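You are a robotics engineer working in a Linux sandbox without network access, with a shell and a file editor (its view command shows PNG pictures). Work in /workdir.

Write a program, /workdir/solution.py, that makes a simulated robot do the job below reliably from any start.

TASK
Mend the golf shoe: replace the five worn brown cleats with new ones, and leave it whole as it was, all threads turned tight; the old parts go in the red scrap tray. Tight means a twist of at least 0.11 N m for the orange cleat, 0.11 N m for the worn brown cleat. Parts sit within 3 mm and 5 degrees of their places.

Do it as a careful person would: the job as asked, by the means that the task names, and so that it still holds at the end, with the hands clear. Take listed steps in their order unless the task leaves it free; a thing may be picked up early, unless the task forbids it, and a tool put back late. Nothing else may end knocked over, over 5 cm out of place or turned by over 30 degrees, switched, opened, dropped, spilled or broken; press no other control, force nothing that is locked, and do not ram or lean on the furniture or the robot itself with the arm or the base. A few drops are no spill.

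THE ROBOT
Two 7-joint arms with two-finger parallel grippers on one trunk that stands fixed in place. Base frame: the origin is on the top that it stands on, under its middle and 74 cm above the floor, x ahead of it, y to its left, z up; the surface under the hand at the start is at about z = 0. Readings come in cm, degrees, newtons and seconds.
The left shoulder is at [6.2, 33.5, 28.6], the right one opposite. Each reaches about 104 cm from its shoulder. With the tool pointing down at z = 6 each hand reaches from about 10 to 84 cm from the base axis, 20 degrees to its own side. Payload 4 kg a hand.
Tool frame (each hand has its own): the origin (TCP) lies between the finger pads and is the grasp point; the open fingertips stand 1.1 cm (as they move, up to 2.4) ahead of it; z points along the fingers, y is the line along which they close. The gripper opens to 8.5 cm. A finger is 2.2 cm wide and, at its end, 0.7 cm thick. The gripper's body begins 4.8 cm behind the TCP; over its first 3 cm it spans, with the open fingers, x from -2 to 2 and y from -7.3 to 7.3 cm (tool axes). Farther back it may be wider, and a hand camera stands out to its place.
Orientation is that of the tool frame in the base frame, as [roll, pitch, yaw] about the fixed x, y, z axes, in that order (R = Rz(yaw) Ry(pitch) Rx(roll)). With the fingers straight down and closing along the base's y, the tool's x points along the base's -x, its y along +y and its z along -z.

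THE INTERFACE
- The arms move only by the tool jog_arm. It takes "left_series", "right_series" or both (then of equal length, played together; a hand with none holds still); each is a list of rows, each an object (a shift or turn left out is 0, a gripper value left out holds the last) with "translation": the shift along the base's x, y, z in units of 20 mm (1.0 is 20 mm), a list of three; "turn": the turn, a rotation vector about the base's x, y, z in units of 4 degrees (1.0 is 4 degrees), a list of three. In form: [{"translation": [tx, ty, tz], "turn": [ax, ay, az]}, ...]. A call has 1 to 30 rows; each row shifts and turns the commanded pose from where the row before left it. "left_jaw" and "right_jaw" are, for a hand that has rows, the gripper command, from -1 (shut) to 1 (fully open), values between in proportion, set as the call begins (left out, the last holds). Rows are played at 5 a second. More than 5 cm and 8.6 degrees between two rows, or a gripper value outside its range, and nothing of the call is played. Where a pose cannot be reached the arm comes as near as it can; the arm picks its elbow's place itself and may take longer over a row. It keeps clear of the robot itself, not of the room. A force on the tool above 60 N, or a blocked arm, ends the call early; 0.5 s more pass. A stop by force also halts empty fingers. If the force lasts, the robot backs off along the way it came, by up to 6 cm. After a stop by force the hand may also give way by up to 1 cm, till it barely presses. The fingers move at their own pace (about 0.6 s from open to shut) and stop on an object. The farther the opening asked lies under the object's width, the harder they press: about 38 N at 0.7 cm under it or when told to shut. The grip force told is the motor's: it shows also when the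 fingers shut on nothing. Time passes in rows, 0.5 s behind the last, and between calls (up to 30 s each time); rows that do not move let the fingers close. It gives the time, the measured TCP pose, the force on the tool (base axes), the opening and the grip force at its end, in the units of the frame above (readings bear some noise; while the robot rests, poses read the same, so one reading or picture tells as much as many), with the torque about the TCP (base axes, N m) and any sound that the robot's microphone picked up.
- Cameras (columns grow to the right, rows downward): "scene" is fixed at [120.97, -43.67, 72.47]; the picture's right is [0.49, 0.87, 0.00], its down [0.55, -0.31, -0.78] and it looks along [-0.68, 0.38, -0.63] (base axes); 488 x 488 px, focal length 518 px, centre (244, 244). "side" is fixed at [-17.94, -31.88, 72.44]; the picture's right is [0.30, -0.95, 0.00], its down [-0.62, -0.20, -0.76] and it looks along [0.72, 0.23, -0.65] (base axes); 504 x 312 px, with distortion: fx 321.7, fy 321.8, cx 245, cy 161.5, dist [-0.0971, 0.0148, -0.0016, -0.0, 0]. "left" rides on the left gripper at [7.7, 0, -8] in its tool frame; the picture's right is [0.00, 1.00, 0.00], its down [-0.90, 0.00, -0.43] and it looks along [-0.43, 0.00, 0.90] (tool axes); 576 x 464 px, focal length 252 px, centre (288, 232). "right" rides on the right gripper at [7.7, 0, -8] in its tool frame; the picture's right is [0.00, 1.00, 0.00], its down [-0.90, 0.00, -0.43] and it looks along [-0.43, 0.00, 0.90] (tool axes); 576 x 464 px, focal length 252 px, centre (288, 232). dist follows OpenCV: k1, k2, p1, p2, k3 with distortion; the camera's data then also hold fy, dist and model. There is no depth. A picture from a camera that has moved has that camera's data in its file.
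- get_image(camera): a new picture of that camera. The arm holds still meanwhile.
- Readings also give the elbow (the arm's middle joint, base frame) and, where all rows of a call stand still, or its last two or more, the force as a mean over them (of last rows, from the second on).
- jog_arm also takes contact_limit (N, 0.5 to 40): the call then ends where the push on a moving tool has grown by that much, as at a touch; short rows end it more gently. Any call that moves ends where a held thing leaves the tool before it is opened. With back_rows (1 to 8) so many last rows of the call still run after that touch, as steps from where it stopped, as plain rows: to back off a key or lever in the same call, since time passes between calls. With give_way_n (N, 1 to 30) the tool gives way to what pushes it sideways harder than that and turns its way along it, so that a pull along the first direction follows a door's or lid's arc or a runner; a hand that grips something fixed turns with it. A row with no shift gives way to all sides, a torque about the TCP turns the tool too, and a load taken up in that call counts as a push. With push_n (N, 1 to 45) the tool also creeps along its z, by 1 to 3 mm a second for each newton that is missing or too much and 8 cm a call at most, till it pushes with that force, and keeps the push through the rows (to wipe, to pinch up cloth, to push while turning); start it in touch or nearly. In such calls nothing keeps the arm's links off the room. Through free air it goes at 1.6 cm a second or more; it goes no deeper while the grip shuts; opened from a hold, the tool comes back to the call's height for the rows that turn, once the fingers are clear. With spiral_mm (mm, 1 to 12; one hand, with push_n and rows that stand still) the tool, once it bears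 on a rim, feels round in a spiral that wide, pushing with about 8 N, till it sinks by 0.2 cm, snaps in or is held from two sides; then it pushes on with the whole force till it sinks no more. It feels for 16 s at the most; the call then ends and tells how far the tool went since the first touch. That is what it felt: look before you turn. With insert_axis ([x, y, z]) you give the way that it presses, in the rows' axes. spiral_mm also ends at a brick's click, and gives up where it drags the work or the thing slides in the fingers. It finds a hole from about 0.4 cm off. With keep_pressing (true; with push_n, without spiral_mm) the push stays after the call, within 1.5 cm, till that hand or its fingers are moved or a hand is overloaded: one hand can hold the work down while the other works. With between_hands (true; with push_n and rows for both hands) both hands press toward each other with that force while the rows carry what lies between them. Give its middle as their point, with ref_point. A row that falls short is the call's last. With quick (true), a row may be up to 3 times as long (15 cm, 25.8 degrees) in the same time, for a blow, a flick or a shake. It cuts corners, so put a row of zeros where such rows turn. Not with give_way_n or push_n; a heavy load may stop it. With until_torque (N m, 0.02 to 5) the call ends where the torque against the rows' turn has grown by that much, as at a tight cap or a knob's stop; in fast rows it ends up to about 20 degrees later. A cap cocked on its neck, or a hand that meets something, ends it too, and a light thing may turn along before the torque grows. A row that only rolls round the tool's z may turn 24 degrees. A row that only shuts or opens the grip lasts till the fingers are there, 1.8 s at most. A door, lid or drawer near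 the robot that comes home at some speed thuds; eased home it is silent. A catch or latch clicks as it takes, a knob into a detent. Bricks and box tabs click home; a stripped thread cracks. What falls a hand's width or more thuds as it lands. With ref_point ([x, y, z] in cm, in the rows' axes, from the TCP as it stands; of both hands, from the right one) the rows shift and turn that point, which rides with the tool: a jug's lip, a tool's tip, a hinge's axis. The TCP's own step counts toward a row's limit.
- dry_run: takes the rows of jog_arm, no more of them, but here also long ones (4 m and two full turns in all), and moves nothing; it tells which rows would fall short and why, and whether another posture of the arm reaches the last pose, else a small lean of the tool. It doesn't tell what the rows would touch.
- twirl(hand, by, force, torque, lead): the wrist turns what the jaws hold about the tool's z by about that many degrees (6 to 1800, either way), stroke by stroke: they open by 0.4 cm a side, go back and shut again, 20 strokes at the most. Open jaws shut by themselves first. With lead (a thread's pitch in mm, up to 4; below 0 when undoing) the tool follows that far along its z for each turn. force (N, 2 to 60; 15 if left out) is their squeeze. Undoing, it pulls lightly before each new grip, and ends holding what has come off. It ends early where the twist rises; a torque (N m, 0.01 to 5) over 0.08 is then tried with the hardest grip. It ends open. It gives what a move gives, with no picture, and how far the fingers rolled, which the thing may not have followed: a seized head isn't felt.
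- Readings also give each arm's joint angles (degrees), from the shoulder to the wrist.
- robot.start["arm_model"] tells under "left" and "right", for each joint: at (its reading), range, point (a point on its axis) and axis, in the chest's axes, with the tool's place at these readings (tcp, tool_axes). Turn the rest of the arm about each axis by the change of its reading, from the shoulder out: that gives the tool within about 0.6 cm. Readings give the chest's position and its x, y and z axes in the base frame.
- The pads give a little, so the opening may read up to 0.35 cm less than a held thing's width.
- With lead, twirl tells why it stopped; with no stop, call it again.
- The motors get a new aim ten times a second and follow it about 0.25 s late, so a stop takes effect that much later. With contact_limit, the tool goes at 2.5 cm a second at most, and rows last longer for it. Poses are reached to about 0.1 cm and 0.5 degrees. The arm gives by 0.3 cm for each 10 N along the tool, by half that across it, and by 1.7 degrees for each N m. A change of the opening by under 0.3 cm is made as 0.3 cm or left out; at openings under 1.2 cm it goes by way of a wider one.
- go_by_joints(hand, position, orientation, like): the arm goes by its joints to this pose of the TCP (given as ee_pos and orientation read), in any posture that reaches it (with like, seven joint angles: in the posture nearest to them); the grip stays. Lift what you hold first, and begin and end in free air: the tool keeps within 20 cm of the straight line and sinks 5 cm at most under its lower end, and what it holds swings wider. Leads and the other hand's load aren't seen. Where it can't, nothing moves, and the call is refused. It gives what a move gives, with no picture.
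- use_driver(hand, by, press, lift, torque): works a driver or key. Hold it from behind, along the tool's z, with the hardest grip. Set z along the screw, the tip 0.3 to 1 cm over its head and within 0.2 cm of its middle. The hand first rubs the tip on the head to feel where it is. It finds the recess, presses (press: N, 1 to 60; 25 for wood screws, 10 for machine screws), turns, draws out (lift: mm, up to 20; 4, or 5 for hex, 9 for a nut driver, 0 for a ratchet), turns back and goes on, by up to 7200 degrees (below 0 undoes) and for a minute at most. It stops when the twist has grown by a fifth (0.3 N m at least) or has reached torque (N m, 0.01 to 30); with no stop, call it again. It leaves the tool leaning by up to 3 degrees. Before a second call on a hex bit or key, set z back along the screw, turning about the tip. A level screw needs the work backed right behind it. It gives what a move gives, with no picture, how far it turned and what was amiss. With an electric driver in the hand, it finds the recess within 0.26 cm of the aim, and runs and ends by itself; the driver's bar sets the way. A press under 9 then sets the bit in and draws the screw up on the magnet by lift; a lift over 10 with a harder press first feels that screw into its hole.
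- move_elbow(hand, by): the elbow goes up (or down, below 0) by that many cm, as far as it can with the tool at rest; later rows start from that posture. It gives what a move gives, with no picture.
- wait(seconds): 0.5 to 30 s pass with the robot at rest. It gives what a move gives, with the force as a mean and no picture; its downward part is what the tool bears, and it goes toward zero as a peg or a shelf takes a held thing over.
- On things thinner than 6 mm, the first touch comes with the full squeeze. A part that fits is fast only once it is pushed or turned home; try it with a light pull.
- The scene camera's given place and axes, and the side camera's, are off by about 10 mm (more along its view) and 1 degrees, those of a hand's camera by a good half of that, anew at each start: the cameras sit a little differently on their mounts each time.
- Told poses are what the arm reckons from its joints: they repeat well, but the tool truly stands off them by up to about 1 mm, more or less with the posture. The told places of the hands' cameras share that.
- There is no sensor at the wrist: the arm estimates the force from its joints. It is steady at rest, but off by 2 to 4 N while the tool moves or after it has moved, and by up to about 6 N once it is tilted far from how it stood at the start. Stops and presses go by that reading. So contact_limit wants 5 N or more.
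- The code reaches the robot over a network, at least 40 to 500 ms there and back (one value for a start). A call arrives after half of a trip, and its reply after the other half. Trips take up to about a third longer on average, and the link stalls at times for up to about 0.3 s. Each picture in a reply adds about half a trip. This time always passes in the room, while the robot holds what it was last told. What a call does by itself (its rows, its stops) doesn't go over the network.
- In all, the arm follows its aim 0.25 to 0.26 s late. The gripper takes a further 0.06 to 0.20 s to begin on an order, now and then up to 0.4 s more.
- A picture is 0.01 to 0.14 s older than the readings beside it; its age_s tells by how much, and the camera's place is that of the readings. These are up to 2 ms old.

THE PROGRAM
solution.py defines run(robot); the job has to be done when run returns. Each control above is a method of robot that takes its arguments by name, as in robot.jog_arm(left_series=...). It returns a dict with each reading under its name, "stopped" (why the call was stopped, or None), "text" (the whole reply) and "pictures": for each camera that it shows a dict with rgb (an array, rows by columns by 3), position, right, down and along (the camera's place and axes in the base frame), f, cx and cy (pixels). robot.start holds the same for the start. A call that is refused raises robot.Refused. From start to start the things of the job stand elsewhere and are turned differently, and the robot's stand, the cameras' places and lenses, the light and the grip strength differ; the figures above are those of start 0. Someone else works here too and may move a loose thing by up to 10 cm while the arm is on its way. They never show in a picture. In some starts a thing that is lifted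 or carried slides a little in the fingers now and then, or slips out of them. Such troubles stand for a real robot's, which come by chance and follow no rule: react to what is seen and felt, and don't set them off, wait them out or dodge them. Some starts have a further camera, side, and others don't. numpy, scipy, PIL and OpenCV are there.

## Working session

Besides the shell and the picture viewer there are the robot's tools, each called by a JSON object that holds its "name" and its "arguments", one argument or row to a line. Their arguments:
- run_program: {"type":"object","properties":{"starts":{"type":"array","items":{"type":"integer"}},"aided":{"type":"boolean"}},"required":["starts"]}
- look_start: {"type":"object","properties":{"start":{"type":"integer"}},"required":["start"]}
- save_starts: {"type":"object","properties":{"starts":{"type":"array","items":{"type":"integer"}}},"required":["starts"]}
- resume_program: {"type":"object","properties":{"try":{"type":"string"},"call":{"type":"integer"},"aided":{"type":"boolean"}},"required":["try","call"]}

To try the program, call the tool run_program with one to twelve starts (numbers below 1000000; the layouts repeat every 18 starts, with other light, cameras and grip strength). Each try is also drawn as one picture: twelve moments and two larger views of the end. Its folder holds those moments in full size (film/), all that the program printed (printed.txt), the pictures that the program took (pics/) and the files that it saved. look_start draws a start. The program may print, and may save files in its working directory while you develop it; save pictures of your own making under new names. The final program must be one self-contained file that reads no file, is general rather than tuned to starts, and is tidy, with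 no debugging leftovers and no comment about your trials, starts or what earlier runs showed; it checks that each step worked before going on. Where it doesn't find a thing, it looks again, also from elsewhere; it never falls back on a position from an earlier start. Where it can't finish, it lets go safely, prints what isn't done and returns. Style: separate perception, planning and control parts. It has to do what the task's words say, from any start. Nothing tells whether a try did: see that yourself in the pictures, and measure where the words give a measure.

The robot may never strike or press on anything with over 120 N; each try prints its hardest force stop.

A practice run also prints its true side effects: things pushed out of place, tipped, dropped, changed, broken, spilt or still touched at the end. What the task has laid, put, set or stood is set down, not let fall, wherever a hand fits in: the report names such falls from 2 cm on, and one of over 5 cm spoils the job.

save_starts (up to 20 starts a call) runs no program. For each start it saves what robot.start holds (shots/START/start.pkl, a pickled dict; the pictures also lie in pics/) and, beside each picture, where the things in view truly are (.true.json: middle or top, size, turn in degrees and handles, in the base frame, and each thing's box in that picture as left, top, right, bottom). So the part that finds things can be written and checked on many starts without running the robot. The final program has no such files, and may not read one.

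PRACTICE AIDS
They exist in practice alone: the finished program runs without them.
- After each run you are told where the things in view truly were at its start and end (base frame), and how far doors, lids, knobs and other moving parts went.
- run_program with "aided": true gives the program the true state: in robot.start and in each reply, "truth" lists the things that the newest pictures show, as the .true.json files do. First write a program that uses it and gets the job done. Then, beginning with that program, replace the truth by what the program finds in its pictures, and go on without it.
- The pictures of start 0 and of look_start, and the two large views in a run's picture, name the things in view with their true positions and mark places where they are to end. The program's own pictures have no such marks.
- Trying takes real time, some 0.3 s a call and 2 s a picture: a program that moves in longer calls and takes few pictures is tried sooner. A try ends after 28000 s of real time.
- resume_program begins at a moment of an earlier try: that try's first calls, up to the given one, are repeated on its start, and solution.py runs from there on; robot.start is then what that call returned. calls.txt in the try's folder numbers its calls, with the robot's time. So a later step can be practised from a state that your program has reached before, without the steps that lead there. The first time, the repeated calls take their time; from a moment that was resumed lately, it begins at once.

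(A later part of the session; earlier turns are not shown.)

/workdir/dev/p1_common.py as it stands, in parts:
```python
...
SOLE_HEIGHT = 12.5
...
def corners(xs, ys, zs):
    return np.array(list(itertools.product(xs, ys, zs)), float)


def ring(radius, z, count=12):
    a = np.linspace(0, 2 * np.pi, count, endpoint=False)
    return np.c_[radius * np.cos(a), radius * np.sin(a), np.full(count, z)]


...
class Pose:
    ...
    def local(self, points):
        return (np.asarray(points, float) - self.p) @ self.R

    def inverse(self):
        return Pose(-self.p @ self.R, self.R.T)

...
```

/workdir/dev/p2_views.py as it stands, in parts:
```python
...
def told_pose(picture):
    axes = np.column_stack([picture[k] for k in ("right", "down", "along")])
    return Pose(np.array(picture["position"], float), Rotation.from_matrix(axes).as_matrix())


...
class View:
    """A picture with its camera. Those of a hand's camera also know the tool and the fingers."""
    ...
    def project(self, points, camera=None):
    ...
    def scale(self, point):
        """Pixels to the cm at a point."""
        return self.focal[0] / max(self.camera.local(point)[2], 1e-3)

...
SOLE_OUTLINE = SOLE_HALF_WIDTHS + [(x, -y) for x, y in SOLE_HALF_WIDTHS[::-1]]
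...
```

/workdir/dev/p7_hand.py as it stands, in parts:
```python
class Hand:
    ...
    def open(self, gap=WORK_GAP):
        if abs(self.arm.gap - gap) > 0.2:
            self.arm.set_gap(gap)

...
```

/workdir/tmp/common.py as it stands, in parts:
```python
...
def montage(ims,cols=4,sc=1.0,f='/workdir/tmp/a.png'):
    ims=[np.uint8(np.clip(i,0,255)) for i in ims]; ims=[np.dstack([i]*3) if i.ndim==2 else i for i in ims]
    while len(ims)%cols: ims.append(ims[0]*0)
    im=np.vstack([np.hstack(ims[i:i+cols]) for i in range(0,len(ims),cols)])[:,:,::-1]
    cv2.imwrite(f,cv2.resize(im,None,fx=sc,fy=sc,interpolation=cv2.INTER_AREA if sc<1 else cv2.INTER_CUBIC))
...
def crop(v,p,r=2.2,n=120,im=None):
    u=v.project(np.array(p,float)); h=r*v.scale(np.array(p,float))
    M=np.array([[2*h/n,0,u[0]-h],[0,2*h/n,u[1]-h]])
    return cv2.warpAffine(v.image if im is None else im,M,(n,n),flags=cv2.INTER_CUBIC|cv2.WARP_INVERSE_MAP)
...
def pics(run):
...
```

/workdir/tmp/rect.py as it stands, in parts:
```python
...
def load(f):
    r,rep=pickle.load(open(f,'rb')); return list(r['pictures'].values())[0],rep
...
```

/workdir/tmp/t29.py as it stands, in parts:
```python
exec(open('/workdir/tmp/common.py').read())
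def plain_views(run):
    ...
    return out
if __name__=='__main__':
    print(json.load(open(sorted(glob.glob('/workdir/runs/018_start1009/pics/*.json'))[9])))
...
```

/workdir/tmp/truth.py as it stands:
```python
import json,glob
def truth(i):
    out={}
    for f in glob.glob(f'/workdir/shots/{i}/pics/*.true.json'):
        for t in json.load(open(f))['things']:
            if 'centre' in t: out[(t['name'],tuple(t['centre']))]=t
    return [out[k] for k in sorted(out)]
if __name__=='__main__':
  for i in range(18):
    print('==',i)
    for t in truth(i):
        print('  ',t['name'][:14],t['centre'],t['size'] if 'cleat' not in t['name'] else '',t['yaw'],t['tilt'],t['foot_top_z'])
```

View /workdir/tmp/a.png

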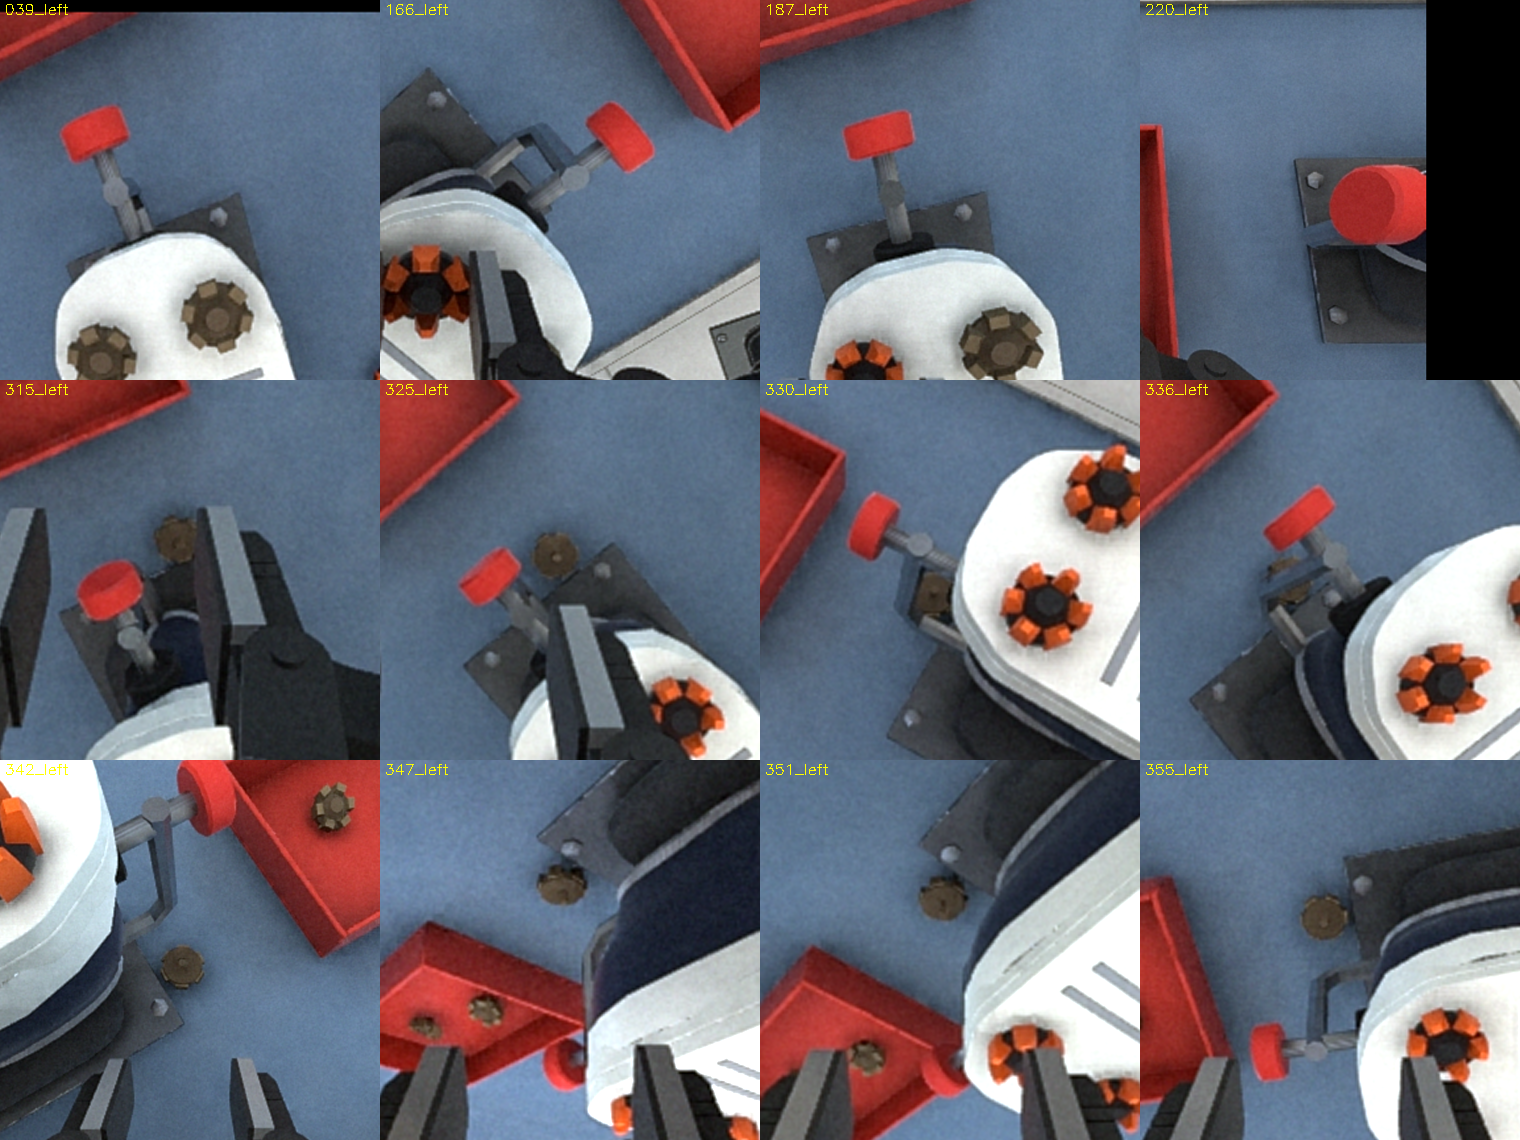

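```bash
cd /workdir && export OMP_NUM_THREADS=1 && cat > tmp/t30.py <<'E'
exec(open('/workdir/tmp/common.py').read())
# collect calibrated views of the heel, in the shoe's frame
G=[]
for run in sorted(glob.glob('/workdir/runs/01[57]_start*')):
    run=run.split('/')[-1]; view,L=pics(run); c=L.shoe((-16,0,5))
    for i in range(view.n):
        P=view.P[i]; cam=told_pose(P[0]); q=cam.local(c); d=np.linalg.norm(q)
        if q[2]>0 and d<40 and abs(q[0]/q[2])<0.9 and -0.75<q[1]/q[2]<0.1 and P[1]==view.P[8][1]:
            e=L.shoe.local(cam.p)
            if (e[0]<-15 or abs(e[1])>12) and all(np.linalg.norm(e-g[2])>6 for g in G): G.append((run,i,e))
for g in G: print(g[0],g[1],g[2].round(0),end=' | ')
out=[]
for run,i,e in G:
    view,L=pics(run); v=view(i); v.maps={}; out.append((run,i,e,v.image.astype(np.float16),L.shoe.inverse()@v.camera))
pickle.dump([(a,b,c,d,e.p,e.R) for a,b,c,d,e in out],open('/workdir/tmp/heel.pkl','wb'))
E
python tmp/t30.py; cat > tmp/t31.py <<'E'
exec(open('/workdir/tmp/common.py').read())
H=pickle.load(open('/workdir/tmp/heel.pkl','rb')); V=[]
for run,i,e,im,p,R in H:
    v=View(dict(rgb=np.uint8(np.clip(im,0,255)),position=p,right=R[:,0],down=R[:,1],along=R[:,2],f=251.9,cx=288,cy=232)); v.e=e; V.append(v)
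def wire(v,parts,c,r,n):
    im=np.uint8(np.clip(crop(v,c,r,n),0,255)).copy(); u=v.project(np.array(c,float)); h=r*v.scale(np.array(c,float))
    for pts in parts:
        q=(v.project(pts)-u+h)*n/(2*h); cv2.polylines(im,[cv2.convexHull(np.int32(q*16))],True,(0,255,0),1,cv2.LINE_AA,4)
    cv2.putText(im,str(v.e.round(0)),(4,14),0,0.5,(255,255,0),1); return im
if __name__=='__main__':
    rod=lambda r,x0,x1,z: np.vstack([ring(r,x)[:,[2,0,1]] for x in (x0,x1)])+(0,0,z)
    parts=eval(sys.argv[1])
    V.sort(key=lambda v:v.e[2]/np.linalg.norm(v.e-(-16,0,5)))
    sel=V[:8]+V[8::max(1,(len(V)-8)//4)][:4]
    montage([wire(v,parts,(-15,0,5),8,380) for v in sel],4,1)
E
python tmp/t31.py "[rod(1.3,-19.4,-18.2,9.3),corners((-16.8,-15.8),(-.4,.4),(3,10)),corners((-13.9,5.5),(-4.7,4.7),[0.3])]"
```

```text
015_start10 7 [ 6. 14. 30.] | 015_start10 8 [-16.   4.  30.] | 015_start10 19 [-16.  -3.  24.] | 015_start10 20 [-23. -15.  15.] | 015_start10 49 [-10.  13.  27.] | 015_start10 50 [-17.  11.  33.] | 015_start10 59 [-17.   7.  25.] | 015_start11 6 [  9. -12.  28.] | 015_start11 27 [-26.   2.  36.] | 015_start11 30 [-23.  -4.  31.] | 015_start12 163 [-29.   0.  31.] | 015_start12 174 [ 11. -23.  19.] | 015_start12 243 [-21.   2.  18.] | 015_start12 245 [-28.  12.  14.] | 015_start13 108 [-30.  -0.  22.] | 015_start15 9 [-5. 14. 33.] | 015_start4 9 [  5. -16.  33.] | 015_start4 82 [-29.   8.  20.] | 015_start5 17 [-19.  -4.  15.] | 015_start6 8 [ -6. -12.  28.] | 015_start8 18 [-19.   4.  12.] | 017_start0 64 [ 15. -22.  14.] | 017_start2 20 [-15.  17.  19.] | 017_start9 21 [-34. -17.  28.] | 
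```

View /workdir/tmp/a.png

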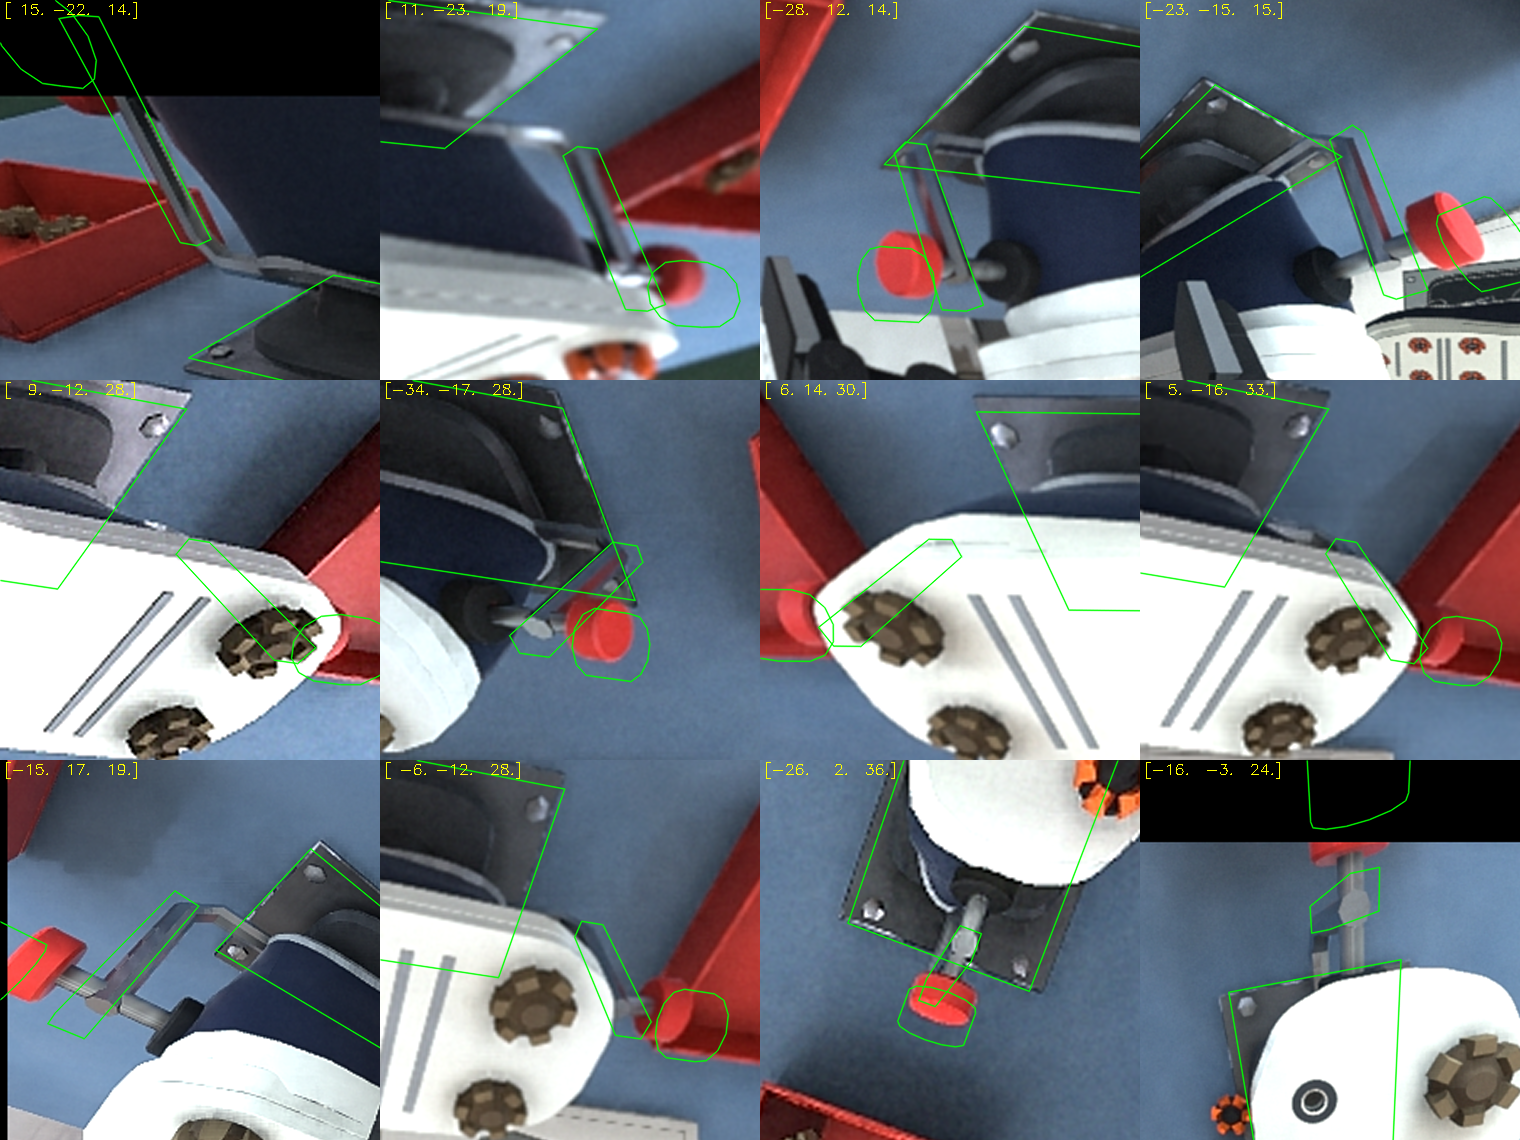

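```bash
cd /workdir && export OMP_NUM_THREADS=1 && cat > tmp/t32.py <<'E'
import sys; sys.argv=sys.argv[:1]; __name__='x'
exec(open('/workdir/tmp/t31.py').read())
rod=lambda r,x0,x1,z: np.vstack([ring(r,x)[:,[2,0,1]] for x in (x0,x1)])+(0,0,z)
outline = np.array(SOLE_OUTLINE); level = lambda scale, shift, z: np.c_[outline * scale + (shift, 0), np.full(len(outline), z)]
parts=[rod(1.25,-18.9,-17.7,8.1),corners((-16.6,-15.4),(-.5,.5),(2.2,8.8)),corners((-16,-12),(-.5,.5),(1.4,3.0)),corners((-14.1,5.5),(-5.1,5.1),(0,0.4)),rod(1.3,-14.4,-13,8.1)]
V.sort(key=lambda v:v.e[2]/np.linalg.norm(v.e-(-16,0,5)))
sel=[V[i] for i in (0,1,2,3,5,8)]
A=[wire(v,parts,(-15,0,5),8,380) for v in sel]
body = np.r_[level(1, 0, SOLE_HEIGHT - 0.1), level(1, 0, 9.0), level((0.72, 0.88), -3.8, 5.5)]
B=[wire(v,[body,corners((-13, 3.8), (-4.3, 4.3), (0, 7)),parts[3]],(-3,0,5),19,380) for v in sel]
montage(A+B,4,1)
E
python tmp/t32.py
```

```text
(no output)
```

View /workdir/tmp/a.png

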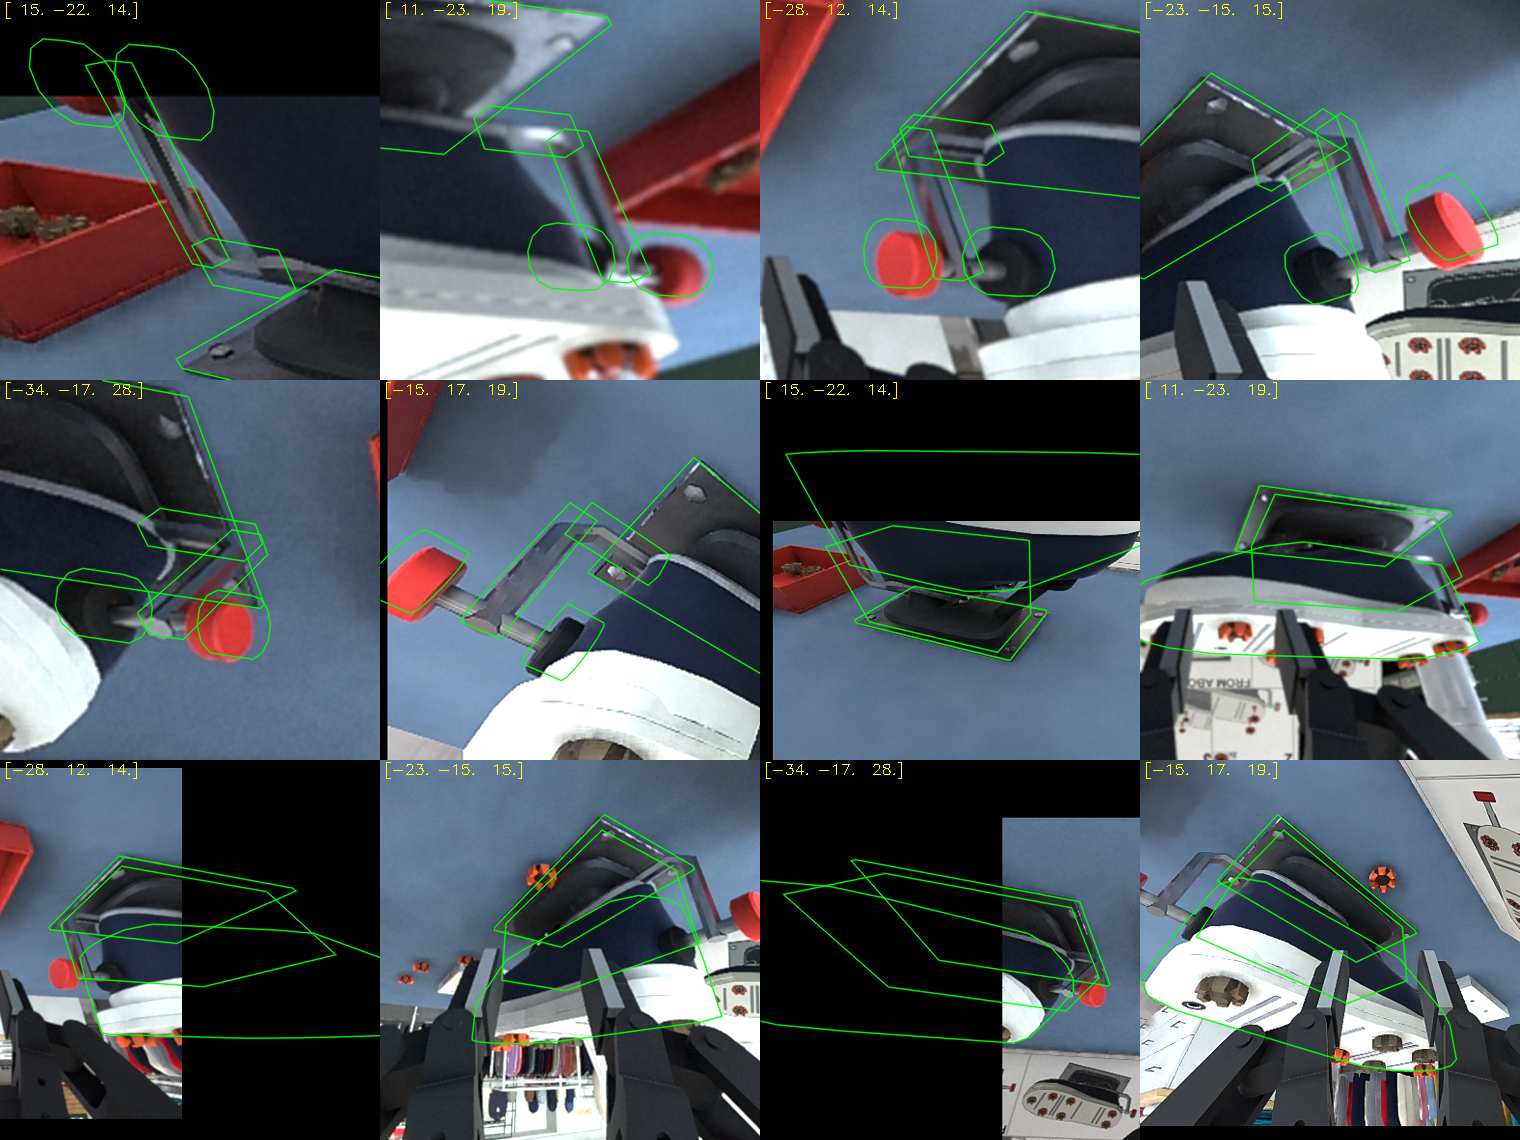

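```bash
cd /workdir; ls; ls dev tmp; wc -l dev/*.py; cat build.sh; cat tmp/ed.py
```

```text
__pycache__
build.sh
dev
pics
runs
shots
solution.py
start0
tmp
dev:
base.py
dbg.py
e1.py
e2.py
e3.py
e4.py
e5.py
e6.py
e7.py
e8.py
e9.py
p1_common.py
p2_views.py
p3_cleats.py
p4_space.py
p5_layout.py
p6_arm.py
p7_hand.py
p8_job.py

tmp:
a.png
b.png
cal.pkl
common.py
e.py
ed.py
heel.pkl
inhand.pkl
m_left0.png
m_left1.png
m_left2.png
m_right0.png
m_right1.png
m_right2.png
m_scene0.png
m_scene1.png
m_scene2.png
mont.py
mp.py
o1
o1.txt
o2
o2.txt
rect.py
spot_a.pkl
spot_b.pkl
t1.py
t10.py
t11.py
t12.py
t13.py
t14.py
t15.py
t16.py
t17.py
t18.py
t19.py
t2.py
t20.py
t21.py
t22.py
t23.py
t24.py
t25.py
t26.py
t27.py
t28.py
t29.py
t3.py
t30.py
t31.py
t32.py
t4.py
t5.py
t6.py
t7.py
t8.py
t9.py
truth.py
    43 dev/base.py
    73 dev/dbg.py
    19 dev/e1.py
    37 dev/e2.py
    16 dev/e3.py
     6 dev/e4.py
    14 dev/e5.py
    19 dev/e6.py
    28 dev/e7.py
    23 dev/e8.py
    76 dev/e9.py
   158 dev/p1_common.py
   253 dev/p2_views.py
   220 dev/p3_cleats.py
   243 dev/p4_space.py
   326 dev/p5_layout.py
   115 dev/p6_arm.py
   358 dev/p7_hand.py
   253 dev/p8_job.py
  2280 total
#!/bin/sh
cd /workdir; cat dev/p[0-9]_*.py > solution.py
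[ "$1" = dbg ] && cat dev/dbg.py >> solution.py
python -m py_compile solution.py && wc -l solution.py
def sub(f,a,b,n=1):
    f='/workdir/dev/'+f
    import glob
    f=glob.glob(f+'*')[0]
    s=open(f).read(); assert s.count(a)>=1,(f,a); assert n==0 or s.count(a)==1,('many',f,a); open(f,'w').write(s.replace(a,b))
```

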